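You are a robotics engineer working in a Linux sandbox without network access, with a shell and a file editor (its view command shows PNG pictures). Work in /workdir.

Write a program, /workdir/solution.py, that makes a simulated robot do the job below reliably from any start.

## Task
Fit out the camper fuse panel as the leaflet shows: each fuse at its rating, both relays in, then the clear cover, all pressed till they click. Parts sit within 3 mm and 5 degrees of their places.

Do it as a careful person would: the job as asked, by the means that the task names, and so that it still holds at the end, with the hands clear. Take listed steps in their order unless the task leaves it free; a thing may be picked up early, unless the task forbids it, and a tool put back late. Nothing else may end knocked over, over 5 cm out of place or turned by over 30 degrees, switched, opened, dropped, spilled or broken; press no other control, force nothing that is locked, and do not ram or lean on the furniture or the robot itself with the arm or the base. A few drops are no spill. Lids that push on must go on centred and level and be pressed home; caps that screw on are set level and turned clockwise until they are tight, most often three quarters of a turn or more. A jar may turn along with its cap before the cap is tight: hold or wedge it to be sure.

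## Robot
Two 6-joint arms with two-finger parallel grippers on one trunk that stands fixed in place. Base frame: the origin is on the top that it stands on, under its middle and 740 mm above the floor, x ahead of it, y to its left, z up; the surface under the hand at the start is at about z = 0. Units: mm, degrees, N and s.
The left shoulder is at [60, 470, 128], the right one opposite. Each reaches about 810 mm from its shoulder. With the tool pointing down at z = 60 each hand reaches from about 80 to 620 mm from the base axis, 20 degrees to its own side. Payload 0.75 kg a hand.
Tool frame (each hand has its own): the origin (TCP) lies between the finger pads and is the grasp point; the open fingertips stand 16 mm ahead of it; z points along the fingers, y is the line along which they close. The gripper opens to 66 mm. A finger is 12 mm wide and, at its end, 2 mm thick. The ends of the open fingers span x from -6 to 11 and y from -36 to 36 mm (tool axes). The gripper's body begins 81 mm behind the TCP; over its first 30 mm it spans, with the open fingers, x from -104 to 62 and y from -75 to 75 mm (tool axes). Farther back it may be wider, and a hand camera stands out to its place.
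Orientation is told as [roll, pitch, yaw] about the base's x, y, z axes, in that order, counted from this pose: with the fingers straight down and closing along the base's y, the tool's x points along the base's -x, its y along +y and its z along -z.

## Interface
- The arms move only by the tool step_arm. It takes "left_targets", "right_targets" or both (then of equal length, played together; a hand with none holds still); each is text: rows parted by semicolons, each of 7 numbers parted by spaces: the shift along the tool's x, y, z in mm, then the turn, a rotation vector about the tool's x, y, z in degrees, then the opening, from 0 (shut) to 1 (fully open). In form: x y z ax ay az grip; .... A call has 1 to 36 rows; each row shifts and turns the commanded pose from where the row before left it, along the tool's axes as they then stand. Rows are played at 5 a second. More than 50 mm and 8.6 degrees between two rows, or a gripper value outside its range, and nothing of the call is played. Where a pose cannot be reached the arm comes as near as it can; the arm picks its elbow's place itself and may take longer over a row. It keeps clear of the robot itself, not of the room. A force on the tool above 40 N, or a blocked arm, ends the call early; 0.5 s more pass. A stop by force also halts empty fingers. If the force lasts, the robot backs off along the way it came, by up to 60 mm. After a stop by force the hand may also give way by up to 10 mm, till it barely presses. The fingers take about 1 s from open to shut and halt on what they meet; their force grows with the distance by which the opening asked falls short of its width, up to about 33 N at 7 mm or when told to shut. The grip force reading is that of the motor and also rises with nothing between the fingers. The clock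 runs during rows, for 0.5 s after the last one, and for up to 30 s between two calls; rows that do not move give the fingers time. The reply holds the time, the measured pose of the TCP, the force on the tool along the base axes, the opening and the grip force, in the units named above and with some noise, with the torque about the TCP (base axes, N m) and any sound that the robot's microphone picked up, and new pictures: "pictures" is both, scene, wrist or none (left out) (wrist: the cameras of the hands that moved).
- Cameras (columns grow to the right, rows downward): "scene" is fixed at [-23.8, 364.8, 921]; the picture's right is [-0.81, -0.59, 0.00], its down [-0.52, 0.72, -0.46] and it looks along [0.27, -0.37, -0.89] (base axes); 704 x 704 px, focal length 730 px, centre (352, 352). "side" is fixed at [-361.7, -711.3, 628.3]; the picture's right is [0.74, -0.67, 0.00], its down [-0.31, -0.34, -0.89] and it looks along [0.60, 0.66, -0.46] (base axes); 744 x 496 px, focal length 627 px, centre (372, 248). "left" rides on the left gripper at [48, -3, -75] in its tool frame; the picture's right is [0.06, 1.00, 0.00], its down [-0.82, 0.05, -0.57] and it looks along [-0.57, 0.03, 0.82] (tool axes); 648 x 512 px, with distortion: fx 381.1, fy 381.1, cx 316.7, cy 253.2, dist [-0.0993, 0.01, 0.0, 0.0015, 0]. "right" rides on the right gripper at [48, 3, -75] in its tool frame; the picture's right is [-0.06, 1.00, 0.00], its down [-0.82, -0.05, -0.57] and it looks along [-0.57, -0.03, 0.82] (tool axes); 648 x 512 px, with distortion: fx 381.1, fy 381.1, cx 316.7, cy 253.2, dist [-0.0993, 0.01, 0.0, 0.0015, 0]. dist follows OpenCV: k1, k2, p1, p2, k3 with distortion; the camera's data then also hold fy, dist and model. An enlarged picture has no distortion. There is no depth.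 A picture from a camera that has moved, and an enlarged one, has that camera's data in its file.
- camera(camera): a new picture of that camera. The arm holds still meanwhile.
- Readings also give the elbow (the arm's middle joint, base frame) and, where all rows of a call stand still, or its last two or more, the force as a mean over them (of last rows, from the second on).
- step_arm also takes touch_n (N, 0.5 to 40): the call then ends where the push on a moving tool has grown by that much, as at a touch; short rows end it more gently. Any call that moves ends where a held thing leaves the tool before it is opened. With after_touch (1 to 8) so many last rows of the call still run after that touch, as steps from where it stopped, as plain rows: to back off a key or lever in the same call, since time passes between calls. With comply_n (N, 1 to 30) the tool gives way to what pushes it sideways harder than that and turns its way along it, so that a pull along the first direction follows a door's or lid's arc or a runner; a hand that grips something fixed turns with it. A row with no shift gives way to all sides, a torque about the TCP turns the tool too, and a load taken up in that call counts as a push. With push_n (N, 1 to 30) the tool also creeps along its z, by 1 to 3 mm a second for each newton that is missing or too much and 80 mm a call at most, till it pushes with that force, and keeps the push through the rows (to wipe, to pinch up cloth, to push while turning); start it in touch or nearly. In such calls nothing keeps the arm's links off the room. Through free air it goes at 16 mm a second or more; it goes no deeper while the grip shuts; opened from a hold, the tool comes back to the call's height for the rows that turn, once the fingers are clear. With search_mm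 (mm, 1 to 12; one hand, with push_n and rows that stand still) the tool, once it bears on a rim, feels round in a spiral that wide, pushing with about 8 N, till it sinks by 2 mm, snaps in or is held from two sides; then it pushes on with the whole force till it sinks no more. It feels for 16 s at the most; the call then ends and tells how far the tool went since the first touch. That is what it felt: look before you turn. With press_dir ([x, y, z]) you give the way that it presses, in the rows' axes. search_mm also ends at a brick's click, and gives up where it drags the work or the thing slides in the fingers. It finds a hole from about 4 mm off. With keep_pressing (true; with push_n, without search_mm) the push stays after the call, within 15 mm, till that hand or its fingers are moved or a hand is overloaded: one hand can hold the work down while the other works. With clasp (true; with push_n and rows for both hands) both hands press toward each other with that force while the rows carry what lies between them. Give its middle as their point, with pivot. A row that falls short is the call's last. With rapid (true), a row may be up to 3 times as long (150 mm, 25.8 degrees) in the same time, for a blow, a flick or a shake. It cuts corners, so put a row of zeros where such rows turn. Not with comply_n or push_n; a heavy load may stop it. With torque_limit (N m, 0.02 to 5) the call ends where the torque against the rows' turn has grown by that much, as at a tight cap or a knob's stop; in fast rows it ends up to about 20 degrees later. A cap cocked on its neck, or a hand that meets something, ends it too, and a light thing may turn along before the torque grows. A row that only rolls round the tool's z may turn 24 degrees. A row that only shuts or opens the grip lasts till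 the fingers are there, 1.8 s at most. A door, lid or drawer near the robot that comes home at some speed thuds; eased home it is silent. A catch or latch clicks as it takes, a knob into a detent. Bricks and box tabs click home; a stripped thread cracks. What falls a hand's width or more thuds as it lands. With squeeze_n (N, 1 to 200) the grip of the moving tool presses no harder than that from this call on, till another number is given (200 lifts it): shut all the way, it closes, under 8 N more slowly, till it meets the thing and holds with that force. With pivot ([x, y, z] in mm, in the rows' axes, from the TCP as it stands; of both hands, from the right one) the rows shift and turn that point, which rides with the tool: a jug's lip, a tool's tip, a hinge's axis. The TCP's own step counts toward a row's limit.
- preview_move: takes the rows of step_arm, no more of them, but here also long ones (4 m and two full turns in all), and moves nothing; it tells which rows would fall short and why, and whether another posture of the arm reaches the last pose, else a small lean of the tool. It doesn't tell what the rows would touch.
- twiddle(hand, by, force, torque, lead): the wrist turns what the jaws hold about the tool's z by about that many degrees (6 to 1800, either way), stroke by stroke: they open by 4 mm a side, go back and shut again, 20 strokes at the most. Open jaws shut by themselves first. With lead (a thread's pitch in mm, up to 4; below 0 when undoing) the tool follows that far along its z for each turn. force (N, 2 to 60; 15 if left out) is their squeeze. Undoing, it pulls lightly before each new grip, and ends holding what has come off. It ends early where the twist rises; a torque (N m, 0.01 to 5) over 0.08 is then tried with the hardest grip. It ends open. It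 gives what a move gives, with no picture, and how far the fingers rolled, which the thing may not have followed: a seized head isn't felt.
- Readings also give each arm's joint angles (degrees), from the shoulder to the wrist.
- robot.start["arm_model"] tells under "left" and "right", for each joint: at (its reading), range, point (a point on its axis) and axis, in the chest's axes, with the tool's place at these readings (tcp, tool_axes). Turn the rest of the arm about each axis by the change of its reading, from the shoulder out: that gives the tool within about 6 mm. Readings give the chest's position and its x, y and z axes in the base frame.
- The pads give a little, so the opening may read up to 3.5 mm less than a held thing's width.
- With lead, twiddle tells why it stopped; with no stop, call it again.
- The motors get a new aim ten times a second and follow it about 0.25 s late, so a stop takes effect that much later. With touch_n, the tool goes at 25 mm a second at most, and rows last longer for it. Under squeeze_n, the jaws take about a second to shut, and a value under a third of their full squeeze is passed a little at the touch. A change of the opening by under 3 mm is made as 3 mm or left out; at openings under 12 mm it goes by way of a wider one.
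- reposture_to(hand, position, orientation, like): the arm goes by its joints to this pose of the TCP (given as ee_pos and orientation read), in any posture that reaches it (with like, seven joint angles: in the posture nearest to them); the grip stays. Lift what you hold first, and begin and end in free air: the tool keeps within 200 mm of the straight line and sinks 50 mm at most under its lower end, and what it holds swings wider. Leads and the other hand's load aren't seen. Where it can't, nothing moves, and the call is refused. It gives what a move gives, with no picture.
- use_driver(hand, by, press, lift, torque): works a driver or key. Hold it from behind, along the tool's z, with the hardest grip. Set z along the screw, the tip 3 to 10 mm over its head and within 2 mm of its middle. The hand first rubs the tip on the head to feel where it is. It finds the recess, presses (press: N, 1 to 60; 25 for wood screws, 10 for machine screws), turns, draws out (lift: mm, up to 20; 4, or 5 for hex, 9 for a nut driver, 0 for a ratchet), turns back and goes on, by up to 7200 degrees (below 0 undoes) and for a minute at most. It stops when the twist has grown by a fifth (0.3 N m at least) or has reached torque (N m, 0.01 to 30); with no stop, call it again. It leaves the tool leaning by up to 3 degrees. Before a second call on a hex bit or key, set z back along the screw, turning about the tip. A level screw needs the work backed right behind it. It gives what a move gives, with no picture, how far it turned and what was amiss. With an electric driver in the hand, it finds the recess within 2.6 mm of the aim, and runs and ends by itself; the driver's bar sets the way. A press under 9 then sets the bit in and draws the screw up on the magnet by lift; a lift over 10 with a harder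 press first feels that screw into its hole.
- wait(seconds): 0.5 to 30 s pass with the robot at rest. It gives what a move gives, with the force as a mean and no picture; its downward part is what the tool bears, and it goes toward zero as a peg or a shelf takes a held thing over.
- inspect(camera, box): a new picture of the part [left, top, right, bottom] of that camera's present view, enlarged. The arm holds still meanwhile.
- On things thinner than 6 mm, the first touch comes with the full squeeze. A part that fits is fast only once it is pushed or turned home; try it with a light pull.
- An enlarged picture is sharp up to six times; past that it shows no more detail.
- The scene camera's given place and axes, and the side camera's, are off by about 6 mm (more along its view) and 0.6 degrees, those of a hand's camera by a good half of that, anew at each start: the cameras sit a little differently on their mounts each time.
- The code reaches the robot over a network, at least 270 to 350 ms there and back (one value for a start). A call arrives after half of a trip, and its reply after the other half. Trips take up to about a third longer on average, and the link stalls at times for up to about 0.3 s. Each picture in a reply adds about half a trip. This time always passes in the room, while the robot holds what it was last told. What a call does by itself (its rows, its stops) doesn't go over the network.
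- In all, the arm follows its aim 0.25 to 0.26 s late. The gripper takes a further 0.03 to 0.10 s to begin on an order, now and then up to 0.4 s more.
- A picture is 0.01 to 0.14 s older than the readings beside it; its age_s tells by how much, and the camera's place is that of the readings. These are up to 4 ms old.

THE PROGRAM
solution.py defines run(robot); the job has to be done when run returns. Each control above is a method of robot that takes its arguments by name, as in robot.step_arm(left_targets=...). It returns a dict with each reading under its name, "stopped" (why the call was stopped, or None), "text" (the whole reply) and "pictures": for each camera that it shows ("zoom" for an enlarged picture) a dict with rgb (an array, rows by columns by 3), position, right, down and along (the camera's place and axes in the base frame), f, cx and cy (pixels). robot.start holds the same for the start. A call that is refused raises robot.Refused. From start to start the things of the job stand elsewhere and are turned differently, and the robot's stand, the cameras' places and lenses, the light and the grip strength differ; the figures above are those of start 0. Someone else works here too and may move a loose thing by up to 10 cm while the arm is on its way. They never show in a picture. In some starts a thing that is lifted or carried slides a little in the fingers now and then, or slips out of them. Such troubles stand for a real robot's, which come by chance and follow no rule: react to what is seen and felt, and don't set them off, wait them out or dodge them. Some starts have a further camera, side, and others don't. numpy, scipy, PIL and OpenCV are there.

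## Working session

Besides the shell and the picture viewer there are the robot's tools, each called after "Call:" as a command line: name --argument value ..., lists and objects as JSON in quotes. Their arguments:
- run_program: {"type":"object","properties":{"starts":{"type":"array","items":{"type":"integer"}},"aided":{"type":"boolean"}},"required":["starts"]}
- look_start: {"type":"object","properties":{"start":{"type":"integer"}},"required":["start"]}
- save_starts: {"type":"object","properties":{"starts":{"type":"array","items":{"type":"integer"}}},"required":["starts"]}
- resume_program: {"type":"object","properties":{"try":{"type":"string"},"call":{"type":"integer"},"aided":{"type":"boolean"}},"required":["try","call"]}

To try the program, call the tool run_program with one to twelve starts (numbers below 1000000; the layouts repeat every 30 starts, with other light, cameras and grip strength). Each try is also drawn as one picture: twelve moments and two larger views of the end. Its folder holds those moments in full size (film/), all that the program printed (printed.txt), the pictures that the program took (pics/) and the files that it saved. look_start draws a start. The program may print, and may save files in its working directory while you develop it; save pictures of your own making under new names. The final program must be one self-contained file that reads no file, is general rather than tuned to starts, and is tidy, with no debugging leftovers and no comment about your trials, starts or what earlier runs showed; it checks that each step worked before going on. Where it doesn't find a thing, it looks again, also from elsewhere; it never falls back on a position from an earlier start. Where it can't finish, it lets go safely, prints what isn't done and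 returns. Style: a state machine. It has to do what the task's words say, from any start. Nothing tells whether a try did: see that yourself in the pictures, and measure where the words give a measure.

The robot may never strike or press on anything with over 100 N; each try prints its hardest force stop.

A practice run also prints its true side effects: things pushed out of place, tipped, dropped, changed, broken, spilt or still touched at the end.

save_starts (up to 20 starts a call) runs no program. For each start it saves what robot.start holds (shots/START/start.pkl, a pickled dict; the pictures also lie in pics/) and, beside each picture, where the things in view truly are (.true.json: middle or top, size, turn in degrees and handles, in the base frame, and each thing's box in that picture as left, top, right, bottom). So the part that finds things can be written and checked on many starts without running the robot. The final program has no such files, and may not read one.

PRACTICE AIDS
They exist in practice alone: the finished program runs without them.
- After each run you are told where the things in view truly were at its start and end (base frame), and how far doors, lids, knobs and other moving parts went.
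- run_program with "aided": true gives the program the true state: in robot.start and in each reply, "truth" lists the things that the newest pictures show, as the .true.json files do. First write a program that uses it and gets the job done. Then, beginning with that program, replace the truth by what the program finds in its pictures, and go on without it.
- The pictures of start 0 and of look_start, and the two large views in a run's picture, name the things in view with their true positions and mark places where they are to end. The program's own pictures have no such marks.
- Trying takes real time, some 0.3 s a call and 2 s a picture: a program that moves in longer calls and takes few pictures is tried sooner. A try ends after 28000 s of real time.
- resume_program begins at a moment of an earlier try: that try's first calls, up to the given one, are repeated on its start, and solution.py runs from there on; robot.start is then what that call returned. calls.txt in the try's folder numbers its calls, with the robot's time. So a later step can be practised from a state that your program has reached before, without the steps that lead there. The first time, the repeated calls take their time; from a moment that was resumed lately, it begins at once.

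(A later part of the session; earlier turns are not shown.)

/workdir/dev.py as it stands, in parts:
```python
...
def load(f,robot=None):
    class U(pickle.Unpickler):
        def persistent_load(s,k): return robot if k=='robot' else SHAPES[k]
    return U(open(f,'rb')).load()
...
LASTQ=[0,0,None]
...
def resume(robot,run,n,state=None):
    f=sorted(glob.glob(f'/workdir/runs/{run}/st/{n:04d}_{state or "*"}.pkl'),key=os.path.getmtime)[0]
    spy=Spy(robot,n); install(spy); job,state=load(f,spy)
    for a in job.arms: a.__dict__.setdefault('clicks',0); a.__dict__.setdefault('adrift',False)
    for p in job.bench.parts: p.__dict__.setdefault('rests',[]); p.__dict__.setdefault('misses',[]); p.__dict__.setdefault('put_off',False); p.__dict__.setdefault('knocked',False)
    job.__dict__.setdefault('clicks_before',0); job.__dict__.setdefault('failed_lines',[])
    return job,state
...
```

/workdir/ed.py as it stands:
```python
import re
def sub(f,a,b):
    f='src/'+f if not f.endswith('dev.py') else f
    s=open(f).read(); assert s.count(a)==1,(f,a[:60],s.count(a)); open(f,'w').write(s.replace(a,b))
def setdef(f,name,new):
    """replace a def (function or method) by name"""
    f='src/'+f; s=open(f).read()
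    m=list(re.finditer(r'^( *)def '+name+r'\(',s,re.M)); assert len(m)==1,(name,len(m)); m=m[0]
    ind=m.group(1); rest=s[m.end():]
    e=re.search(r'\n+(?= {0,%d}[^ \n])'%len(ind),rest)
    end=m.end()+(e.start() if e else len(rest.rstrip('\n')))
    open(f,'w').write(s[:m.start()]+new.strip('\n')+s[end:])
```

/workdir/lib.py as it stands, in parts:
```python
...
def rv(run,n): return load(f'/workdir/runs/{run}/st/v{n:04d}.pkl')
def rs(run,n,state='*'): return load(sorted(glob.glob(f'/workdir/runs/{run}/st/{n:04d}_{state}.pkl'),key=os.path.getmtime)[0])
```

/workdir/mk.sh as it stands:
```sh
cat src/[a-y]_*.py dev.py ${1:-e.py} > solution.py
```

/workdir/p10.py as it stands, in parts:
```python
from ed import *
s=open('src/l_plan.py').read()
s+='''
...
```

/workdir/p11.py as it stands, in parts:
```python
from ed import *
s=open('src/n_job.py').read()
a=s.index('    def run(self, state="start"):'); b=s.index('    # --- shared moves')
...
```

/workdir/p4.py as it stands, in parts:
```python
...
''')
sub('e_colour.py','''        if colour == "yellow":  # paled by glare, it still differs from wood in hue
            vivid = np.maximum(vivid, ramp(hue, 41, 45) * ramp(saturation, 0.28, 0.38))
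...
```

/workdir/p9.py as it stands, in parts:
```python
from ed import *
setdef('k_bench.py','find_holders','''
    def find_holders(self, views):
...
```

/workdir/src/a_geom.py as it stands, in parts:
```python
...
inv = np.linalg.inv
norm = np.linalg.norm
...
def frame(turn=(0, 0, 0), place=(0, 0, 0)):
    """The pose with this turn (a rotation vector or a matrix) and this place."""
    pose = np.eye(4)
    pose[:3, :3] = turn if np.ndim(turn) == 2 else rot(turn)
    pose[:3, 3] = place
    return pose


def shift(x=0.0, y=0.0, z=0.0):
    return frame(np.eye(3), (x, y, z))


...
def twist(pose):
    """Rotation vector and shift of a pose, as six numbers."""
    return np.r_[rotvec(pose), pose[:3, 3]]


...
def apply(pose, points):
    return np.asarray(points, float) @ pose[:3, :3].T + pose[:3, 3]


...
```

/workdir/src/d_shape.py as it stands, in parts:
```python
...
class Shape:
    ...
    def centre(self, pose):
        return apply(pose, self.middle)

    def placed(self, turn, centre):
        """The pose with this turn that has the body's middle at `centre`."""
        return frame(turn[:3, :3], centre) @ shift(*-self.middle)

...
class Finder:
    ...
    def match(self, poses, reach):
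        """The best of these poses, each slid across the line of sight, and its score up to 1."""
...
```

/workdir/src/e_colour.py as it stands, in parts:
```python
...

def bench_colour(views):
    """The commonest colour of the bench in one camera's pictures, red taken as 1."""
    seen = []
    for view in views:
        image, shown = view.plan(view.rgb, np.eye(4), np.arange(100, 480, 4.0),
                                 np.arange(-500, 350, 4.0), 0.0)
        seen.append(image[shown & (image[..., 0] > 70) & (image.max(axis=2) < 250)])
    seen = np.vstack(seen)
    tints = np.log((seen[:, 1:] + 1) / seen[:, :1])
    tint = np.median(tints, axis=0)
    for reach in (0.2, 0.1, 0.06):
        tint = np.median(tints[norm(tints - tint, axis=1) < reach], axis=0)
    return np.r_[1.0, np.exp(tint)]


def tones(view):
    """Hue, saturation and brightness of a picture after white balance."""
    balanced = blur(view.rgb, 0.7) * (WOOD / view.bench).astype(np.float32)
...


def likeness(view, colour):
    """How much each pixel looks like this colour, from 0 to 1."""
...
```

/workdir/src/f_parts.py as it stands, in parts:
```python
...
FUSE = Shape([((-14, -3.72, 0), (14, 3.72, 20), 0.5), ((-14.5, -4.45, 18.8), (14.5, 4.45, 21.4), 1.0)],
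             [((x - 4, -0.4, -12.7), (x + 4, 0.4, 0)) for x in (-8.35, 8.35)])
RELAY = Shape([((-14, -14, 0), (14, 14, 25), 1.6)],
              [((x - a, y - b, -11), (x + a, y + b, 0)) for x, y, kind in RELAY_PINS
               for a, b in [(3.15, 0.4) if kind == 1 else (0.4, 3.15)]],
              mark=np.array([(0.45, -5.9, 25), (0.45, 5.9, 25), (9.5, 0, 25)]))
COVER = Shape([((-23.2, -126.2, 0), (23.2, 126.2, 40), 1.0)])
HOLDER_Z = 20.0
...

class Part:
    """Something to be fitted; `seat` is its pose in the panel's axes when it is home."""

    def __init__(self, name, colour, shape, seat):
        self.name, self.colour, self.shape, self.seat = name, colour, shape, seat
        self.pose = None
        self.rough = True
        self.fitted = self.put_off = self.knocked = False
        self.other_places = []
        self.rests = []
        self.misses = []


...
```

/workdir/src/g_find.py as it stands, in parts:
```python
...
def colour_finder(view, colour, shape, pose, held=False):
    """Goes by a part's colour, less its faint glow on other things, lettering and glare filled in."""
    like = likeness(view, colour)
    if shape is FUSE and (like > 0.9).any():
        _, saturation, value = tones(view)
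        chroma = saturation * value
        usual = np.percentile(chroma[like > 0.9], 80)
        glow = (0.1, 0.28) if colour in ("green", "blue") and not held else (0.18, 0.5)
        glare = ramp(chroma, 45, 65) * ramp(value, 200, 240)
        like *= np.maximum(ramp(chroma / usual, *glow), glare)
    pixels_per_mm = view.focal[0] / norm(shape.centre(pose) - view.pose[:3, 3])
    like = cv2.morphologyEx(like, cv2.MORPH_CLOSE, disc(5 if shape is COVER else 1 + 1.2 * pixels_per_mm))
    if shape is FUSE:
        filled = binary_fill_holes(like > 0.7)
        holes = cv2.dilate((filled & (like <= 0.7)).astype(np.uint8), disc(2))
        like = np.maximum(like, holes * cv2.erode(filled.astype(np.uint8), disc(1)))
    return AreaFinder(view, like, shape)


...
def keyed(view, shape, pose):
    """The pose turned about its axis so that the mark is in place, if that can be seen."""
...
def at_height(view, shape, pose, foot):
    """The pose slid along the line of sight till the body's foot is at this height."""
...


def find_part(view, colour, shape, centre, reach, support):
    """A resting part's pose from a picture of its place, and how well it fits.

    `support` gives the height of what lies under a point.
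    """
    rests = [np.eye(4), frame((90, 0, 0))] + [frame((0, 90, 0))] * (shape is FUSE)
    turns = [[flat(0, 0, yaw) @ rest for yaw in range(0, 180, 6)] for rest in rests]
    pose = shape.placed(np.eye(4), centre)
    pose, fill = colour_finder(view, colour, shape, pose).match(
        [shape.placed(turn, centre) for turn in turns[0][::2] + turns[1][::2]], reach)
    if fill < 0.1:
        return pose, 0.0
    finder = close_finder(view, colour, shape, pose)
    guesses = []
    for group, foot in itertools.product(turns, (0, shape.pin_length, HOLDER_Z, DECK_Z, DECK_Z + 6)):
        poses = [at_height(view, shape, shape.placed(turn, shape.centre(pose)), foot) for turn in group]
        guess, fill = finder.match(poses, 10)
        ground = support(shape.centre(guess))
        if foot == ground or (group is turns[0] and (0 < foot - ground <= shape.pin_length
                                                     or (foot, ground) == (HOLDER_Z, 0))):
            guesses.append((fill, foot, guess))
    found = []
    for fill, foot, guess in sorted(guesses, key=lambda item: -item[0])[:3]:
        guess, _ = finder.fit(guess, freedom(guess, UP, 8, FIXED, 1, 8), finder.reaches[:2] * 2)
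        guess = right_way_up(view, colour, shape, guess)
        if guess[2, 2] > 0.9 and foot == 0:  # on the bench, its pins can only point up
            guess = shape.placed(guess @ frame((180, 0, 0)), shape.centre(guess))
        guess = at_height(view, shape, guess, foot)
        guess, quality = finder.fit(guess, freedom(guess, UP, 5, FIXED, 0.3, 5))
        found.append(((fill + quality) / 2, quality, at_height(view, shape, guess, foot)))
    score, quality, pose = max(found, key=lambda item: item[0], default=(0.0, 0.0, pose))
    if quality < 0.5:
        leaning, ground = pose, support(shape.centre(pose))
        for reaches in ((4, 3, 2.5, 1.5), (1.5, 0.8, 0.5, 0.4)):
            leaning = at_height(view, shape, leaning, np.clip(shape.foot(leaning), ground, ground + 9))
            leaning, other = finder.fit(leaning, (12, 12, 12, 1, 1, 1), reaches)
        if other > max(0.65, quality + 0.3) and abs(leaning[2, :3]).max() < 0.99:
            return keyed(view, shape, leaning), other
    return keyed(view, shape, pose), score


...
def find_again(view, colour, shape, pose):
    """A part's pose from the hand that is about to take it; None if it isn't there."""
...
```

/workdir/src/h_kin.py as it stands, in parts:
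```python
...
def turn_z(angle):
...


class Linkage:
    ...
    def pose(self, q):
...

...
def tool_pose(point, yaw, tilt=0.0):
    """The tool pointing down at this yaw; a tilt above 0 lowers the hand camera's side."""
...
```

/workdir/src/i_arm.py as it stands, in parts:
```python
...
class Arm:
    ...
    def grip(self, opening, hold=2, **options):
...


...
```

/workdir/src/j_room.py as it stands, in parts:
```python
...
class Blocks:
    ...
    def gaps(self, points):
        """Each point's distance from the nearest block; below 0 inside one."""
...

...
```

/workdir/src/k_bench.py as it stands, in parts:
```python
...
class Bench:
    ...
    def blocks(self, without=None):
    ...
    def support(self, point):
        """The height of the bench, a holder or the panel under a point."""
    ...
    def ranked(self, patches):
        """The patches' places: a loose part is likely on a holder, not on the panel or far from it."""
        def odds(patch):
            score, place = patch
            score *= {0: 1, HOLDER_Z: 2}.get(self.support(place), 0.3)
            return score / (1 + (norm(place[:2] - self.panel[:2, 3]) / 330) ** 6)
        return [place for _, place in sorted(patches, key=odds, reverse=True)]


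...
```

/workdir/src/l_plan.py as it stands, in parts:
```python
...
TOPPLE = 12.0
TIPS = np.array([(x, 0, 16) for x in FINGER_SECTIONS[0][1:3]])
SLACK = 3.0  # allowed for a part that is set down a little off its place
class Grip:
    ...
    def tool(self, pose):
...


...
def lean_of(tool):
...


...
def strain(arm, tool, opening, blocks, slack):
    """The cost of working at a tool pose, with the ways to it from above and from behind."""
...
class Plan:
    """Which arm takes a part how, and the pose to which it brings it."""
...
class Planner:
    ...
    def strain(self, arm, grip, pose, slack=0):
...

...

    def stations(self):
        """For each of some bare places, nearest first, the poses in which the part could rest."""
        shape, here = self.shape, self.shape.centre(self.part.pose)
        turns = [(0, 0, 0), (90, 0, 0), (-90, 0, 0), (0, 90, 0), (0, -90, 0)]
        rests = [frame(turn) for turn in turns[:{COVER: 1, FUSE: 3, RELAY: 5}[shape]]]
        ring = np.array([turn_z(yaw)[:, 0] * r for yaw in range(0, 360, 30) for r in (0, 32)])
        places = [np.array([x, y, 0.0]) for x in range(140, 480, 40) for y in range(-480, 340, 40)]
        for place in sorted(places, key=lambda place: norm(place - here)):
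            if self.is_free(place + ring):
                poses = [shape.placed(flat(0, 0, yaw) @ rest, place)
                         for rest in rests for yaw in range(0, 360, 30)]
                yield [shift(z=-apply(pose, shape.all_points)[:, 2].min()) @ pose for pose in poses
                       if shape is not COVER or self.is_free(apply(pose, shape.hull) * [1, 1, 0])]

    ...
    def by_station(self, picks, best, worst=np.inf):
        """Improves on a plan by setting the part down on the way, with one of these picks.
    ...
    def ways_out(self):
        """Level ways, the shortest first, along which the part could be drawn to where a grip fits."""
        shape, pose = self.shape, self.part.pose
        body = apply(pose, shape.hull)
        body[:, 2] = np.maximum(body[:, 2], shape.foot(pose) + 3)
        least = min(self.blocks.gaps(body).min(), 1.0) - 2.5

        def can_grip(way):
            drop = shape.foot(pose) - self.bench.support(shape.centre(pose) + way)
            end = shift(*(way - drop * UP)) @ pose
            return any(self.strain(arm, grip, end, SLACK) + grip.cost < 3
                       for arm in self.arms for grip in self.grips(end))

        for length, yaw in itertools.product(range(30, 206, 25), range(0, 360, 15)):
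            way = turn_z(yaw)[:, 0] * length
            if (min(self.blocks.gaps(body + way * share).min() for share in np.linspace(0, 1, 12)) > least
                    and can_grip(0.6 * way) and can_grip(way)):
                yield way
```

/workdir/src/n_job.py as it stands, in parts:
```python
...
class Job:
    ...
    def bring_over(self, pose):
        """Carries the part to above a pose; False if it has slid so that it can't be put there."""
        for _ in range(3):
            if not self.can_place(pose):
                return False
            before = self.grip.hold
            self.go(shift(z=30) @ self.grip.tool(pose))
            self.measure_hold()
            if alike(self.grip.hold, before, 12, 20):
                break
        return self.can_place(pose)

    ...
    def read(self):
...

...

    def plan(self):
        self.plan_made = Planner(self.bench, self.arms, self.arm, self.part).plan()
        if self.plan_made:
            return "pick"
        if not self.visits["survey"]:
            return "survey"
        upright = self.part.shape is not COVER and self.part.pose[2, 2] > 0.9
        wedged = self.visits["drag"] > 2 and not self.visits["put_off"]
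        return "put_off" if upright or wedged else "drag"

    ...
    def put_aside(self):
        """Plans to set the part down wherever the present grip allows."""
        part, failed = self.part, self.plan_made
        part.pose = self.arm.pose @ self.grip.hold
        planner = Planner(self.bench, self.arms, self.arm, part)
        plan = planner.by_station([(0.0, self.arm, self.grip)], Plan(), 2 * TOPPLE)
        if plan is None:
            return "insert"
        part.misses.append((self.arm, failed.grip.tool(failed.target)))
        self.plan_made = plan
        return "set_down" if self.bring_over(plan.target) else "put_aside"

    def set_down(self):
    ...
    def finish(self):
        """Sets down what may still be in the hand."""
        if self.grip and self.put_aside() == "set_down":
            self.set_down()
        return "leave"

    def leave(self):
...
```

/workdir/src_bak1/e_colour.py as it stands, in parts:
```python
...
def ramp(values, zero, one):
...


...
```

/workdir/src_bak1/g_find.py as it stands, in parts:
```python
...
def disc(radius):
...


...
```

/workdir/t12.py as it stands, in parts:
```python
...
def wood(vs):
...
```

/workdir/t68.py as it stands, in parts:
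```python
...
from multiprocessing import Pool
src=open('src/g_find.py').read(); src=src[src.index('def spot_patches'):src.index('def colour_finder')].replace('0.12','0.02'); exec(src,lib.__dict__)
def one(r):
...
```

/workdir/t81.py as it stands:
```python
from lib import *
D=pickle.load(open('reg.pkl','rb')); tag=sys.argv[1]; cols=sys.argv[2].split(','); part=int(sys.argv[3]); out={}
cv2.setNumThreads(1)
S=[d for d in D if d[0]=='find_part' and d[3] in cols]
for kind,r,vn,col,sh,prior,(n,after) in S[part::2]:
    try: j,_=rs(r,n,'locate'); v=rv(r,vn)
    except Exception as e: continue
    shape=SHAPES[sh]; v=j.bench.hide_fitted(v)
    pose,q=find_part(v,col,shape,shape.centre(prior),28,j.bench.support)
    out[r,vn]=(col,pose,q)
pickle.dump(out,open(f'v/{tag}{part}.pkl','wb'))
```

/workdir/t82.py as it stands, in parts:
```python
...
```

```bash
cd /workdir && cat > p12.py <<'E'
from ed import *
sub('e_colour.py','''

def bench_colour(''','''# The hues that are left of a colour on a face that mirrors the wood.
TINGES = {"green": (50, 170), "blue": (236, 328)}


def bench_colour(''')
s=open('src/e_colour.py').read()
s+='''

def tinge(view, colour):
    """How much each pixel looks like this colour dulled by a reflection, from 0 to 1."""
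    hue, saturation, value = tones(view)
    low, high = TINGES[colour]
    like = ramp(np.minimum(hue - low, high - hue), -3, 3) * ramp(value, 35, 50)
    return (like * ramp(saturation, 0.04, 0.1) * ramp(saturation, 0.55, 0.45)).astype(np.float32)
'''
open('src/e_colour.py','w').write(s)
sub('g_find.py','''        glow = (0.1, 0.28) if colour in ("green", "blue") and not held else (0.18, 0.5)
        glare = ramp(chroma, 45, 65) * ramp(value, 200, 240)
        like *= np.maximum(ramp(chroma / usual, *glow), glare)
''','''        mirrors = colour in TINGES and not held
        glare = ramp(chroma, 45, 65) * ramp(value, 200, 240)
        like *= np.maximum(ramp(chroma / usual, *((0.1, 0.28) if mirrors else (0.18, 0.5))), glare)
        if mirrors:
            like = np.minimum(like + tinge(view, colour), 1)
''')
sub('g_find.py','''        [shape.placed(turn, centre) for turn in turns[0][::2] + turns[1][::2]], reach)''','''        [shape.placed(turn, centre) for group in turns for turn in group[::2]], reach)''')
sub('g_find.py','''            guesses.append((fill, foot, guess))
''','''            guesses.append((fill - unlikeliness(shape, guess, ground), foot, guess))
''')
sub('g_find.py','''def find_part(view''','''def unlikeliness(shape, pose, ground):
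    """A fuse seldom stands on its end, and on its holder it is all but sure to be upright."""
    if shape is not FUSE or pose[2, 2] > 0.9:
        return 0.0
    return 0.15 * (abs(pose[2, 0]) > 0.9) + 0.3 * (ground == HOLDER_Z)


def find_part(view''')
E
PYTHONPATH=. python p12.py; sed -n 12,18p src/e_colour.py; export OMP_NUM_THREADS=1 OPENBLAS_NUM_THREADS=1; time (python t81.py new blue,green,red,yellow,orange 0 & python t81.py new blue,green,red,yellow,orange 1; wait)
cat > t84.py <<'E'
from lib import *
L=lambda t:{**pickle.load(open(f'v/{t}0.pkl','rb')),**pickle.load(open(f'v/{t}1.pkl','rb'))}
o,w=L('old'),L(sys.argv[1])
for c in ('green','red','yellow','blue','orange'):
    K=[k for k in w if w[k][0]==c]
    if not K: continue
    for d in (o,w):
        q=np.array([d[k][2] for k in K]); print(c,len(q),(q<0.1).sum(),np.percentile(q[q>0.1],(5,15,50,85)).round(2))
    for k in K:
        a,b=o[k],w[k]; d=norm(FUSE.centre(a[1])-FUSE.centre(b[1])); up=abs(abs(a[1][2,:3])-abs(b[1][2,:3])).max()
        if max(a[2],b[2])>0.45 and (b[2]<a[2]-0.1 or d>3 or up>0.5): print('   ',k,f'{a[2]:.2f}>{b[2]:.2f}',FUSE.centre(a[1]).round(),a[1][2,:3].round(1),FUSE.centre(b[1]).round(),b[1][2,:3].round(1))
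E
python t84.py new
```

```text
              "yellow": ([31, 32, 34, 38, 42], 75), "green": (80, 165), "blue": (200, 250),
              "purple": (255, 320), "brown": (15, [28.5, 28.5, 28.7, 30.5, 31.5]),
              "wood": ([28.5, 28.5, 28.7, 30.5, 31.5], 42)}
# The hues that are left of a colour on a face that mirrors the wood.
TINGES = {"green": (50, 170), "blue": (236, 328)}


green 132 19 [0.47 0.65 0.75 0.88]
green 132 11 [0.61 0.71 0.85 0.9 ]
    ('040_start13', 41) 0.87>0.81 [289.  82.  31.] [ 0. -0.  1.] [290.  81.  40.] [0. 0. 1.]
    ('040_start20', 76) 0.76>0.65 [197.   2.  24.] [-0. -1.  0.] [197.   2.  24.] [-0. -1.  0.]
    ('041_start13', 41) 0.88>0.80 [288.  82.  31.] [ 0. -0.  1.] [289.  82.  40.] [ 0. -0.  1.]
    ('042_start28', 98) 0.68>0.77 [301.  55.  15.] [-1.  0.  0.] [297.  51.   4.] [ 0. -1.  0.]
    ('042_start28', 132) 0.33>0.72 [301.  81.  15.] [ 1.  0. -0.] [297.  75.   4.] [-0. -1. -0.]
    ('042_start28', 160) 0.00>0.75 [303.  77.  12.] [0. 0. 1.] [297.  73.   4.] [ 0. -1. -0.]
    ('042_start28', 223) 0.00>0.75 [293.  80.  17.] [0. 0. 1.] [296.  73.   4.] [ 0. -1. -0.]
    ('042_start29', 41) 0.88>0.80 [279.  63.  31.] [0. 0. 1.] [280.  63.  40.] [0. 0. 1.]
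    ('051_start34', 495) 0.67>0.74 [398.  34.   4.] [-0. -1. -0.] [393.  32.  13.] [-0.2 -1.  -0.2]
    ('051_start34', 636) 0.42>0.91 [382. 206.  14.] [ 1. -0.  0.] [379. 200.   4.] [-0. -1. -0.]
    ('051_start36', 78) 0.00>0.63 [250.  30.  29.] [0. 0. 1.] [252.  28.  15.] [ 1. -0.  0.]
    ('052_start31', 61) 0.46>0.93 [337. -15.  15.] [-1. -0. -0.] [330. -15.   4.] [-0. -1. -0.]
    ('052_start43', 43) 0.90>0.81 [288.  82.  31.] [ 0. -0.  1.] [289.  82.  40.] [ 0. -0.  1.]
    ('052_start49', 83) 0.71>0.73 [180.  68.   4.] [ 0. -1. -0.] [177.  67.  12.] [ 0.3 -1.  -0.1]
    ('042_start28', 192) 0.00>0.74 [292.  80.  18.] [0. 0. 1.] [296.  73.   4.] [ 0. -1. -0.]
    ('051_start34', 140) 0.59>0.62 [402.  25.   4.] [-0. -1.  0.] [403.  25.  11.] [ 0.  0. -1.]
    ('051_start34', 436) 0.66>0.62 [396.  26.   4.] [-0. -1. -0.] [396.  19.  11.] [-0. -0. -1.]
    ('051_start34', 459) 0.65>0.64 [393.  15.  11.] [-0. -0. -1.] [396.  21.   4.] [ 0. -1.  0.]
    ('051_start34', 566) 0.49>0.90 [346. 163.  15.] [-1.  0. -0.] [340. 159.   4.] [-0. -1. -0.]
    ('051_start34', 638) 0.00>0.87 [387. 198.   3.] [0. 0. 1.] [379. 200.   4.] [-0. -1.  0.]
    ('051_start44', 41) 0.88>0.77 [210.  53.  31.] [-0.  0.  1.] [210.  53.  40.] [-0.  0.  1.]
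red 120 4 [0.65 0.7  0.82 0.91]
red 120 4 [0.65 0.7  0.82 0.91]
yellow 134 18 [0.62 0.71 0.86 0.92]
yellow 134 17 [0.59 0.71 0.86 0.92]
    ('040_start20', 275) 0.69>0.54 [155. 124.  24.] [-0. -1. -0.] [155. 124.  24.] [-0. -1. -0.]
blue 168 50 [0.43 0.58 0.72 0.84]
blue 168 26 [0.4  0.63 0.78 0.86]
    ('040_start18', 360) 0.74>0.79 [262. 232.  31.] [-0.  0.  1.] [260. 232.  40.] [-0. -0.  1.]
    ('040_start21', 444) 0.55>0.70 [239. 234.  35.] [-1. -0.  0.] [239. 234.  31.] [0. 0. 1.]
    ('041_start19', 179) 0.86>0.75 [259. 216.  23.] [-0.  0.  1.] [258. 217.  31.] [-0.  0.  1.]
    ('050_start60', 167) 0.76>0.76 [122. 140.  31.] [ 0. -0.  1.] [120. 139.  40.] [0. 0. 1.]
    ('050_start63', 187) 0.58>0.79 [245. 221.  31.] [-0.  0.  1.] [247. 223.  40.] [-0.  0.  1.]
    ('051_start32', 310) 0.00>0.75 [379. 196.  33.] [0. 0. 1.] [380. 198.  15.] [ 1. -0.  0.]
    ('055_start108', 184) 0.70>0.76 [261. 231.  35.] [-1. -0.  0.] [260. 231.  40.] [-0. -0.  1.]
    ('055_start108', 211) 0.00>0.79 [337. 240.  21.] [0. 0. 1.] [337. 240.  15.] [-1.  0. -0.]
    ('055_start108', 235) 0.00>0.72 [334. 240.  28.] [0. 0. 1.] [337. 241.  14.] [-1. -0.  0.]
    ('055_start108', 263) 0.00>0.70 [333. 240.  30.] [0. 0. 1.] [337. 241.  15.] [-1. -0.  0.]
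    ('055_start108', 291) 0.00>0.76 [336. 233.  25.] [0. 0. 1.] [338. 240.  15.] [-1.  0. -0.]
    ('055_start108', 382) 0.00>0.56 [339. 240.  30.] [0. 0. 1.] [337. 240.  15.] [-1. -0.  0.]
    ('055_start108', 418) 0.00>0.69 [333. 240.  30.] [0. 0. 1.] [337. 241.  15.] [-1. -0.  0.]
    ('055_start108', 447) 0.00>0.66 [333. 240.  30.] [0. 0. 1.] [337. 241.  15.] [-1. -0.  0.]
    ('055_start108', 476) 0.00>0.72 [334. 241.  29.] [0. 0. 1.] [337. 241.  15.] [-1. -0.  0.]
    ('055_start108', 481) 0.00>0.45 [ 684. -579.   43.] [0. 0. 1.] [ 699. -570.   15.] [ 1.  0. -0.]
    ('040_start13', 417) 0.88>0.77 [311. 240.  31.] [-0. -0.  1.] [311. 239.  31.] [-0. -0.  1.]
    ('040_start17', 427) 0.52>0.48 [217. 285.  35.] [-1. -0.  0.] [218. 285.  40.] [-0. -0.  1.]
    ('040_start19', 206) 0.90>0.79 [258. 216.  31.] [-0. -0.  1.] [258. 216.  31.] [-0. -0.  1.]
    ('040_start21', 413) 0.67>0.74 [236. 239.  35.] [-1. -0.  0.] [236. 240.  31.] [0. 0. 1.]
    ('040_start21', 440) 0.64>0.76 [237. 240.  35.] [-1.  0. -0.] [236. 239.  31.] [-0.  0.  1.]
    ('040_start21', 466) 0.69>0.78 [236. 240.  35.] [-1. -0. -0.] [236. 240.  31.] [-0.  0.  1.]
    ('040_start21', 476) 0.57>0.70 [241. 230.  35.] [-1. -0. -0.] [243. 230.  31.] [-0.  0.  1.]
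    ('040_start21', 502) 0.72>0.77 [236. 240.  34.] [-1. -0.  0.] [236. 239.  31.] [-0.  0.  1.]
    ('040_start21', 512) 0.59>0.72 [241. 230.  35.] [-1. -0. -0.] [243. 230.  31.] [-0.  0.  1.]
    ('040_start21', 538) 0.67>0.75 [236. 239.  35.] [-1. -0.  0.] [236. 240.  31.] [-0.  0.  1.]
    ('041_start15', 191) 0.80>0.78 [195. 248.  31.] [0. 0. 1.] [194. 248.  40.] [-0. -0.  1.]
    ('041_start18', 178) 0.84>0.79 [262. 230.  31.] [-0. -0.  1.] [261. 230.  40.] [-0. -0.  1.]
    ('042_start29', 174) 0.78>0.92 [301. 224.  23.] [-0. -0.  1.] [301. 222.  31.] [ 0. -0.  1.]
    ('051_start38', 260) 0.88>0.74 [251. 113.  31.] [-0.  0.  1.] [251. 113.  31.] [-0. -0.  1.]
    ('051_start40', 448) 0.76>0.77 [277. 264.  31.] [-0. -0.  1.] [275. 265.  40.] [0. 0. 1.]
    ('055_start108', 209) 0.00>0.77 [337. 238.  23.] [0. 0. 1.] [338. 240.  15.] [-1. -0. -0.]
    ('055_start108', 233) 0.00>0.61 [335. 240.  30.] [0. 0. 1.] [337. 240.  15.] [-1. -0. -0.]
    ('055_start108', 261) 0.00>0.64 [338. 242.  34.] [0. 0. 1.] [337. 240.  15.] [-1. -0. -0.]
    ('055_start108', 301) 0.67>0.60 [ 666. -564.   10.] [-0.3 -1.  -0.1] [ 669. -569.    4.] [-0. -1. -0.]
    ('055_start108', 416) 0.00>0.61 [335. 240.  30.] [0. 0. 1.] [337. 240.  15.] [-1. -0.  0.]
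    ('055_start108', 445) 0.00>0.59 [337. 241.  30.] [0. 0. 1.] [337. 240.  15.] [-1. -0.  0.]
    ('055_start108', 474) 0.00>0.61 [338. 242.  34.] [0. 0. 1.] [337. 240.  15.] [-1. -0. -0.]
    ('055_start108', 503) 0.00>0.58 [335. 238.  31.] [0. 0. 1.] [337. 240.  15.] [-1. -0. -0.]
orange 107 11 [0.72 0.75 0.86 0.91]
orange 107 11 [0.63 0.71 0.86 0.91]
    ('040_start18', 432) 0.79>0.56 [281. 114.  34.] [1. 0. 0.] [281. 114.  34.] [1. 0. 0.]
    ('042_start27', 245) 0.84>0.62 [163.  55.  35.] [ 1.  0. -0.] [163.  55.  35.] [ 1.  0. -0.]
    ('051_start32', 475) 0.85>0.66 [211. 136.  24.] [ 0. -1.  0.] [211. 136.  24.] [ 0. -1.  0.]
    ('052_start32', 238) 0.72>0.57 [218. 165.  24.] [-0. -1. -0.] [218. 165.  24.] [-0. -1. -0.]
    ('052_start32', 247) 0.80>0.65 [218. 165.  24.] [-0. -1.  0.] [218. 165.  24.] [-0. -1.  0.]
    ('052_start32', 257) 0.82>0.67 [218. 165.  24.] [-0. -1.  0.] [218. 165.  24.] [-0. -1.  0.]
    ('051_start32', 456) 0.85>0.70 [225. 155.  24.] [ 0. -1.  0.] [225. 155.  24.] [ 0. -1.  0.]
    ('052_start32', 242) 0.77>0.62 [217. 165.  24.] [-0. -1.  0.] [217. 165.  24.] [-0. -1.  0.]
    ('052_start32', 252) 0.78>0.63 [218. 165.  24.] [-0. -1.  0.] [218. 165.  24.] [-0. -1.  0.]
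    ('052_start52', 239) 0.75>0.66 [282.  85.  24.] [-0. -1. -0.] [281.  82.  31.] [-0. -0.  1.]
real	5m41.983s
user	10m31.344s
sys	0m33.905s
```

```bash
cd /workdir && cat > p12.py <<'E'
from ed import *
sub('g_find.py','''    """A fuse seldom stands on its end, and on its holder it is all but sure to be upright."""
    if shape is not FUSE or pose[2, 2] > 0.9:
        return 0.0
    return 0.15 * (abs(pose[2, 0]) > 0.9) + 0.3 * (ground == HOLDER_Z)
''','''    """Speaks against a fuse on its end or, on its holder, one that stands out of its slot."""
    if shape is not FUSE:
        return 0.0
    on_end, raised = abs(pose[2, 0]) > 0.9, shape.foot(pose) > ground + 1
    return 0.15 * on_end + (0.3 * on_end + 0.2 * raised) * (ground == HOLDER_Z)
''')
sub('g_find.py','''            guesses.append((fill - unlikeliness(shape, guess, ground), foot, guess))
    found = []
    for fill, foot, guess in sorted(guesses, key=lambda item: -item[0])[:3]:
''','''            guesses.append((fill, unlikeliness(shape, guess, ground), foot, guess))
    found = []
    for fill, doubt, foot, guess in sorted(guesses, key=lambda item: item[1] - item[0])[:3]:
''')
sub('g_find.py','''        found.append(((fill + quality) / 2, quality, at_height(view, shape, guess, foot)))
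    score, quality, pose = max(found, key=lambda item: item[0], default=(0.0, 0.0, pose))
''','''        found.append((fill + quality - doubt, fill, quality, at_height(view, shape, guess, foot)))
    _, fill, quality, pose = max(found, key=lambda item: item[0], default=(0.0, 0.0, 0.0, pose))
''')
sub('g_find.py','''    return keyed(view, shape, pose), score
''','''    return keyed(view, shape, pose), (fill + quality) / 2
''')
sub('g_find.py','''    like = likeness(view, colour)
    if shape is FUSE and (like > 0.9).any():''','''    like = likeness(view, colour)
    pixels_per_mm = view.focal[0] / norm(shape.centre(pose) - view.pose[:3, 3])
    if shape is FUSE and (like > 0.9).any():''')
sub('g_find.py','''            like = np.minimum(like + tinge(view, colour), 1)
    pixels_per_mm = view.focal[0] / norm(shape.centre(pose) - view.pose[:3, 3])
''','''            faces = cv2.morphologyEx(tinge(view, colour), cv2.MORPH_OPEN, disc(0.4 * pixels_per_mm))
            like = np.minimum(like + faces, 1)
''')
E
PYTHONPATH=. python p12.py; export OMP_NUM_THREADS=1 OPENBLAS_NUM_THREADS=1; (python t81.py new blue,green,yellow,orange 0 & python t81.py new blue,green,yellow,orange 1; wait); python t84.py new | grep -v "0.00>\|040_start21"
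```

```text
green 132 19 [0.47 0.65 0.75 0.88]
green 132 11 [0.55 0.72 0.82 0.89]
    ('040_start13', 41) 0.87>0.77 [289.  82.  31.] [ 0. -0.  1.] [289.  82.  31.] [-0.  0.  1.]
    ('041_start13', 41) 0.88>0.74 [288.  82.  31.] [ 0. -0.  1.] [288.  82.  31.] [-0. -0.  1.]
    ('042_start28', 98) 0.68>0.77 [301.  55.  15.] [-1.  0.  0.] [297.  51.   4.] [ 0. -1.  0.]
    ('042_start28', 132) 0.33>0.73 [301.  81.  15.] [ 1.  0. -0.] [297.  74.   4.] [-0. -1. -0.]
    ('050_start60', 41) 0.77>0.55 [137. -20.  30.] [0.1 0.1 1. ] [137. -19.  31.] [0. 0. 1.]
    ('051_start34', 140) 0.59>0.62 [402.  25.   4.] [-0. -1.  0.] [403.  25.  11.] [ 0.  0. -1.]
    ('051_start34', 495) 0.67>0.71 [398.  34.   4.] [-0. -1. -0.] [394.  32.  13.] [-0.2 -1.  -0.2]
    ('051_start34', 636) 0.42>0.89 [382. 206.  14.] [ 1. -0.  0.] [379. 200.   4.] [-0. -1. -0.]
    ('051_start44', 41) 0.88>0.74 [210.  53.  31.] [-0.  0.  1.] [210.  53.  31.] [-0.  0.  1.]
    ('040_start13', 77) 0.63>0.77 [338.  41.   4.] [-0. -1. -0.] [335.  41.   9.] [ 0.3 -1.  -0. ]
    ('051_start34', 436) 0.66>0.59 [396.  26.   4.] [-0. -1. -0.] [400.  26.   4.] [ 0. -1. -0.]
    ('051_start34', 459) 0.65>0.64 [393.  15.  11.] [-0. -0. -1.] [396.  21.   4.] [ 0. -1.  0.]
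    ('051_start34', 566) 0.49>0.87 [346. 163.  15.] [-1.  0. -0.] [340. 159.   4.] [-0. -1. -0.]
    ('052_start31', 61) 0.46>0.91 [337. -15.  15.] [-1. -0. -0.] [330. -16.   4.] [-0. -1. -0.]
    ('052_start49', 83) 0.71>0.73 [180.  68.   4.] [ 0. -1. -0.] [178.  67.  11.] [ 0.3 -1.  -0.1]
yellow 134 18 [0.62 0.71 0.86 0.92]
yellow 134 17 [0.6  0.71 0.86 0.92]
blue 168 50 [0.43 0.58 0.72 0.84]
blue 168 32 [0.59 0.67 0.8  0.88]
    ('040_start17', 427) 0.52>0.53 [217. 285.  35.] [-1. -0.  0.] [220. 285.  31.] [-0. -0.  1.]
    ('042_start29', 174) 0.78>0.89 [301. 224.  23.] [-0. -0.  1.] [301. 221.  31.] [0. 0. 1.]
    ('055_start108', 184) 0.70>0.87 [261. 231.  35.] [-1. -0.  0.] [261. 231.  31.] [-0. -0.  1.]
    ('041_start19', 179) 0.86>0.85 [259. 216.  23.] [-0.  0.  1.] [257. 217.  31.] [-0. -0.  1.]
orange 107 11 [0.72 0.75 0.86 0.91]
orange 107 11 [0.7  0.75 0.86 0.91]
    ('050_start64', 260) 0.74>0.70 [203.  28.  40.] [ 0. -0.  1.] [205.  29.  31.] [-0. -0.  1.]
```

```bash
cd /workdir && python t82.py new green 0.1 0.775
```

```text
(no output)
```

View /workdir/v/green.png

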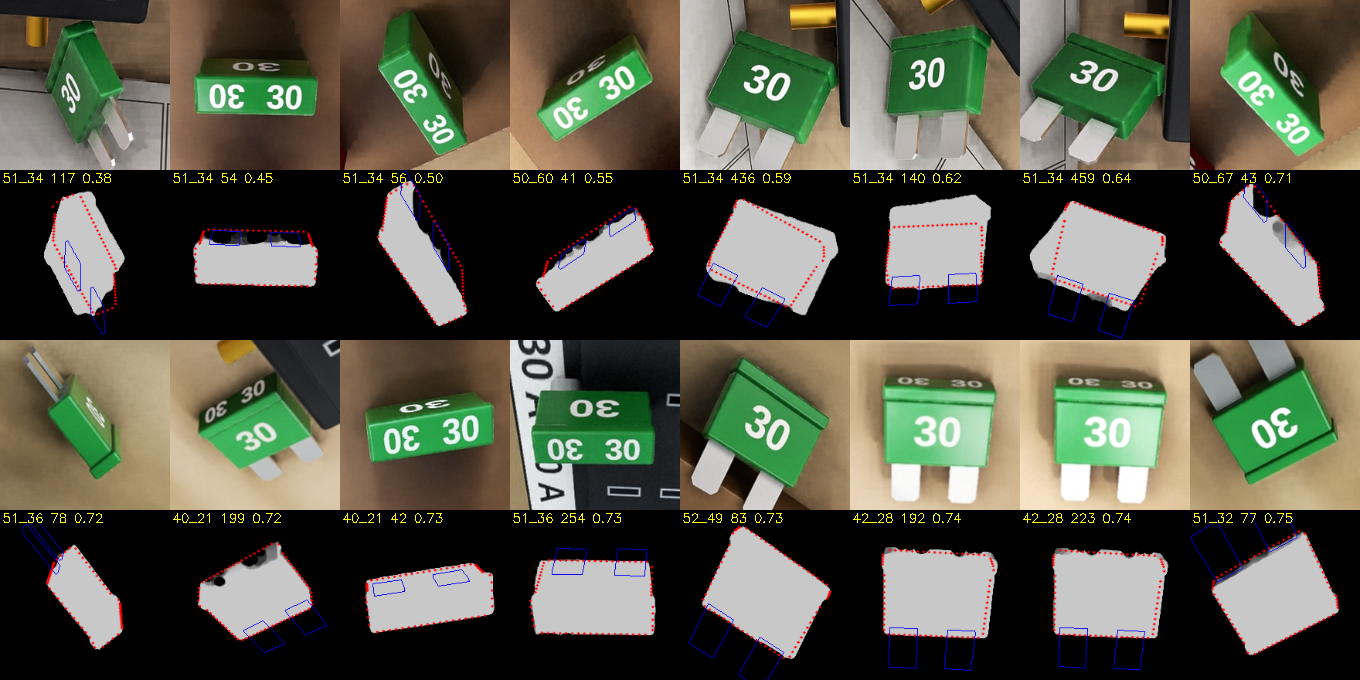

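```bash
cd /workdir && python - <<'E'
import glob,re
for f in sorted(glob.glob('runs/0[45]*/log.txt')):
    L=open(f).read().split('\n')
    for i,l in enumerate(L):
        m=re.search(r'plan (\w+) (\S+) > (\S+) open (\d+) cost (\S+) (\S+)',l)
        if m and int(m[4])<25:
            nxt=[]
            for x in L[i+1:i+70]:
                k=re.match(r'\[\d+\] t=\d+ (\w+)',x)
                if k:
                    nxt.append(k[1])
                    if k[1] in('plan','next_part'): break
            print(f[5:-8],m[1][0],m[2],m[3],m[4],m[5],m[6][:7],' '.join(nxt)[:110])
E
sed -n '/^\[503\]/,/^\[531\]/p' runs/055_start108/log.txt | grep -v "^       [fF]" | cut -c1-170 | head -24
```

```text
040_start17 l 0 0 22 4.8 final pick plan
040_start17 l 0 0 22 4.8 final pick locate plan
040_start17 l -41 55 22 7.7 final pick locate plan
040_start18 l -45 45 22 20.8 ('stati pick carry recover survey read locate plan
040_start21 l -45 45 22 7.3 final pick locate survey read locate plan
040_start21 l 45 -45 22 7.3 final pick locate survey read locate plan
040_start21 l -45 45 22 8.1 final pick locate plan
040_start21 l 49 -45 22 8.4 final pick locate plan
040_start21 l 45 -45 22 8.1 final pick locate survey read locate plan
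040_start21 l -45 45 22 10.5 final pick locate plan
040_start21 l 49 -45 22 10.8 final pick locate plan
040_start21 l 45 -45 22 10.5 final pick locate survey read locate plan
040_start21 l -45 45 22 14.5 final pick locate survey read finish next_part
042_start27 l 45 -45 22 20.8 ('stati pick carry set_down locate plan
042_start28 l -35 55 22 7.6 final pick locate plan
051_start32 l 45 -45 22 7.6 final pick carry insert put_aside set_down locate plan
051_start36 l 55 -35 22 7.5 final pick carry insert press press
055_start108 l -35 55 22 8.0 final pick carry put_aside set_down locate locate survey read locate locate locate locate survey read locate locate 
055_start108 l -35 55 22 16.0 final pick carry insert put_aside insert put_aside insert put_aside insert put_aside insert put_aside insert put_asi
[503] t=1202 locate 60 A fuse left
     find_part v505 q=0.61 [335.6  240.29  14.5 ] up [-1.  0.  0.] moved [  3.1    0.29 -15.5 ]
[505] t=1207 plan 60 A fuse left
     plan left -35 > 55 open 22 cost 16.0 final cpu 0.2
[505] t=1207 pick 60 A fuse left
     find_again v508 q=0.49 fill=0.26 [-0.22  0.    0.    1.72  0.5  -4.06]
     settle [ 0.96 -0.47  0.97] [-0.51  0.55 -0.84] F [ 3.3 -4.  -4.2]
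     grip 7.2 26.4
     find_held v515 q=0.73 w=7.2 [-0.02 -0.93  4.33  1.26  0.93  0.81]
[516] t=1232 carry 60 A fuse left
     find_held v517 q=0.90 w=7.2 [-0.57  3.57 -0.05  1.43 -0.1  -0.1 ]
     find_held v520 q=0.82 w=7.2 [ 0.85 -0.45 -0.68 -2.41  0.08  0.83]
[520] t=1246 insert 60 A fuse left
     panel here v521 None
     touch 5 [-0.09  0.64 -1.16] F [ 0.8 -8.6  3.3] rot [ 0.09  0.34 -0.41]
   !! 527 step ['the left tool went : [2.2, 1.8, -2.3]']
   !! 528 step ['stopped in row 2 (left hand): the force on the tool changed by as much as was asked; the commanded p']
     find_held v529 q=0.64 w=7.2 [ 0.27  1.44 -0.08  5.23 -0.18  3.02]
     SEEK [-0.51 -0.87 -3.63  8.19  1.54 12.7 ] tip [ 8.37  1.45 -0.  ]
[531] t=1277 put_aside 60 A fuse left
```

```bash
cd /workdir && cat > p12.py <<'E'
from ed import *
sub('e_colour.py','''# The hues that are left of a colour on a face that mirrors the wood.
TINGES = {"green": (50, 170), "blue": (236, 328)}''','''# What is left of a colour on a face that mirrors the wood: its hues, and its least brightness.
TINGES = {"green": (50, 170, 20), "blue": (236, 328, 35)}''')
sub('e_colour.py','''    low, high = TINGES[colour]
    like = ramp(np.minimum(hue - low, high - hue), -3, 3) * ramp(value, 35, 50)''','''    low, high, darkest = TINGES[colour]
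    like = ramp(np.minimum(hue - low, high - hue), -3, 3) * ramp(value, darkest, darkest + 15)''')
sub('f_parts.py','''class Part:''','''def stands_on_end(shape, pose):
    return shape is FUSE and abs(pose[2, 0]) > 0.9


class Part:''')
sub('g_find.py','''    if shape is not FUSE:
        return 0.0
    on_end, raised = abs(pose[2, 0]) > 0.9, shape.foot(pose) > ground + 1
''','''    on_end, raised = stands_on_end(shape, pose), shape is FUSE and shape.foot(pose) > ground + 1
''')
sub('k_bench.py','''        def odds(patch):
            score, place = patch
            score *= {0: 1, HOLDER_Z: 2}.get(self.support(place), 0.3)
            return score / (1 + (norm(place[:2] - self.panel[:2, 3]) / 330) ** 6)
        return [place for _, place in sorted(patches, key=odds, reverse=True)]
''','''        def distance(place):
            return norm(place[:2] - self.panel[:2, 3])

        def odds(patch):
            score, place = patch
            score *= {0: 1, HOLDER_Z: 2}.get(self.support(place), 0.3)
            return score / (1 + (distance(place) / 330) ** 6)
        return [place for _, place in sorted(patches, key=odds, reverse=True) if distance(place) < 470]
''')
sub('l_plan.py','''    def stations(self):
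        """For each of some bare places, nearest first, the poses in which the part could rest."""
        shape, here = self.shape, self.shape.centre(self.part.pose)
        turns = [(0, 0, 0), (90, 0, 0), (-90, 0, 0), (0, 90, 0), (0, -90, 0)]
        rests = [frame(turn) for turn in turns[:{COVER: 1, FUSE: 3, RELAY: 5}[shape]]]
''','''    def stations(self, rests=None):
        """For each of some bare places, nearest first, the poses in which the part could rest."""
        shape, here = self.shape, self.shape.centre(self.part.pose)
        turns = [(0, 0, 0), (90, 0, 0), (-90, 0, 0), (0, 90, 0), (0, -90, 0)]
        rests = rests or [frame(turn) for turn in turns[:{COVER: 1, FUSE: 3, RELAY: 5}[shape]]]
''')
sub('l_plan.py','''    def plan(self):
        pose = self.part.pose
''','''    def anyhow(self, arm, grip):
        """A plan to lay the part down just as it hangs from an upright hand."""
        for station in itertools.islice(self.stations([tool_pose((0, 0, 0), 0) @ grip.hold]), 40):
            for rest in station:
                rest = shift(z=max(0.0, 0.5 - apply(grip.tool(rest), TIPS)[:, 2].min())) @ rest
                if self.strain(arm, grip, shift(z=2) @ rest, SLACK) < 2:
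                    return Plan(TOPPLE, arm, grip, rest)
        return None

    def plan(self):
        pose = self.part.pose
        if stands_on_end(self.shape, pose):  # held by its faces, it would swivel in the socket
            return None
''')
sub('l_plan.py','''        for length, yaw in itertools.product(range(30, 206, 25), range(0, 360, 15)):
            way = turn_z(yaw)[:, 0] * length
            if (min(self.blocks.gaps(body + way * share).min() for share in np.linspace(0, 1, 12)) > least
                    and can_grip(0.6 * way) and can_grip(way)):
                yield way
''','''        def helps(way):
            if stands_on_end(shape, pose):  # drawn across its faces, it tips over
                return abs(way @ pose[:3, 1]) > 0.85 * norm(way)
            return can_grip(0.6 * way) and can_grip(way)

        for length, yaw in itertools.product(range(30, 206, 25), range(0, 360, 15)):
            way = turn_z(yaw)[:, 0] * length
            room = min(self.blocks.gaps(body + way * share).min() for share in np.linspace(0, 1, 12))
            if room > least and helps(way):
                yield way
''')
sub('n_job.py','''        plan = planner.by_station([(0.0, self.arm, self.grip)], Plan(), 2 * TOPPLE)
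''','''        plan = (planner.by_station([(0.0, self.arm, self.grip)], Plan(), 2 * TOPPLE)
                or planner.anyhow(self.arm, self.grip))
''')
sub('n_job.py','''        if self.grip and self.put_aside() == "set_down":
            self.set_down()
        return "leave"
''','''        for _ in range(3):
            if self.grip and self.put_aside() == "set_down":
                self.set_down()
        return "leave"
''')
E
PYTHONPATH=. python p12.py; cat > t85.py <<'E'
from lib import *
run='055_start108'
for n in (531,543,611):
    j,s=rs(run,n,'put_aside'); j.part.pose=j.arm.pose@j.grip.hold
    P=Planner(j.bench,j.arms,j.arm,j.part); t=time.time()
    print(n,lean_of(j.arm.pose),P.by_station([(0.0,j.arm,j.grip)],Plan(),2*TOPPLE),round(time.time()-t,1)); p=P.anyhow(j.arm,j.grip); print(p and (twist(p.target),twist(j.grip.tool(p.target))),round(time.time()-t,1))
j,s=rs(run,505,'plan'); P=Planner(j.bench,j.arms,j.arm,j.part); print(P.plan(),j.part.pose[:3,1],list(itertools.islice(P.ways_out(),4)))
# find_again before and after the tinge
D=[d for d in pickle.load(open('reg.pkl','rb')) if d[0]=='find_again' and d[3] in('blue','green') and d[1][:3] in('050','052','055')]
keep=dict(TINGES); out=[]
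tg=tinge
for kind,r,vn,col,sh,prior,_ in D:
    if prior[2,2]<0.9 or abs(FUSE.foot(prior)-20)>1: continue
    v=rv(r,vn); res=[]
    for on in (0,1):
        globals()['tinge']=tg if on else (lambda v,c:np.zeros(v.grey.shape,np.float32))
        p=find_again(v,col,FUSE,prior); res.append(np.r_[twist(inv(prior)@p),LASTQ[0]] if p is not None else np.full(7,np.nan))
    out.append(res)
out=np.array(out); print(len(out)); print('none',np.isnan(out[:,:,0]).sum(0)); print('mean',np.nanmean(out,0)); print('std',np.nanstd(out,0)); print('maxdiff',np.nanmax(abs(out[:,1]-out[:,0]),0))
E
python t85.py
```

```text
531 58.209330721243894 None 0.1
(array([-44.54,  47.71,  84.28, 459.96,  70.85,  17.14]), array([-127.28,  127.28,    0.  ,  460.95,   80.39,   34.24])) 0.1
543 59.32787075008061 None 0.1
(array([  2.36,  57.14,   2.91, 451.01,  80.12,  17.26]), array([   0.  , -180.  ,   -0.  ,  457.54,   78.73,   36.  ])) 0.1
611 66.04326061583305 None 0.1
(array([ -0.39,  72.09,   2.23, 449.82,  79.72,  15.66]), array([   0.  , -180.  ,    0.  ,  453.91,   79.82,   28.63])) 0.1
None [ 0.59 -0.8   0.  ] [array([-7.76, 28.98,  0.  ]), array([-15.  ,  25.98,   0.  ]), array([-21.21,  21.21,   0.  ]), array([-25.98,  15.  ,   0.  ])]
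49
none [0 0]
mean [[-0.    0.    0.06 -0.14  0.15  0.17  0.94]
 [-0.    0.    0.06 -0.14  0.15  0.17  0.94]]
std [[0.   0.   0.31 0.51 0.63 0.7  0.12]
 [0.   0.   0.31 0.51 0.63 0.7  0.12]]
maxdiff [0. 0. 0. 0. 0. 0. 0.]
```

```bash
cd /workdir && sed -i "s/globals()\['tinge'\]=/sys.modules['lib'].tinge=/" t85.py && python t85.py | tail -7
cat > e2.py <<'E'
def run(robot):
    job,state=resume(robot,'055_start108',531,'put_aside')
    job.visits.clear(); job.run(state)
E
sh mk.sh e2.py
```

```text
49
none [0 0]
mean [[-0.    0.    0.07 -0.14  0.15 -0.19  0.92]
 [-0.    0.    0.06 -0.14  0.15  0.17  0.94]]
std [[0.   0.   0.3  0.52 0.64 0.9  0.12]
 [0.   0.   0.31 0.51 0.63 0.7  0.12]]
maxdiff [0.   0.   0.39 0.42 0.96 4.01 0.49]
```

Call:
resume_program --try "055_start108" --call 531 --aided true

```text
start 108: the program ran to its end; ended at 2010 s after 337 calls; force stops 1, the hardest at 40 N; side effects: none; picture: runs/056_start108/film.png
truly, at the start (base frame, mm): blue blade fuse middle [264.0, 228.0, 24.0], turned -84.0 degrees; yellow blade fuse middle [268.0, 189.0, 24.0], turned -84.0 degrees; orange blade fuse middle [277.0, 109.0, 24.0], turned -84.0 degrees; green blade fuse middle [282.0, 69.0, 24.0], turned -84.0 degrees; red blade fuse middle [286.0, 30.0, 24.0], turned -84.0 degrees; cube relay middle [197.0, -77.0, 14.0], turned 137.0 degrees; cube relay middle [301.0, -70.0, 14.0], turned -82.0 degrees; clear fuse cover middle [284.0, -422.0, 20.0], turned -93.0 degrees; purple blade fuse middle [273.0, 149.0, 24.0], turned -84.0 degrees; fuse holder middle [275.0, 129.0, 10.0], turned -84.0 degrees; relay holder middle [275.0, -175.0, 10.0], turned -90.0 degrees; leaflet middle [632.0, 60.0, 133.0], turned -77.0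 degrees
truly, at the end (base frame, mm): blue blade fuse middle [400.0, -90.0, 34.0], turned -90.0 degrees; yellow blade fuse middle [400.0, -59.0, 34.0], turned 90.0 degrees; orange blade fuse middle [400.0, -121.0, 34.0], turned 90.0 degrees; green blade fuse middle [400.0, 3.0, 34.0], turned -90.0 degrees; red blade fuse middle [400.0, -28.0, 35.0], turned -90.0 degrees; cube relay middle [400.0, -160.0, 37.0], turned -90.0 degrees; cube relay middle [400.0, -200.0, 37.0], turned -91.0 degrees; clear fuse cover middle [400.0, -100.0, 42.0], turned 90.0 degrees; relay holder middle [275.0, -175.0, 10.0], turned -90.0 degrees; purple blade fuse middle [273.0, 149.0, 24.0], turned -84.0 degrees; fuse holder middle [276.0, 129.0, 10.0], turned -84.0 degrees
```

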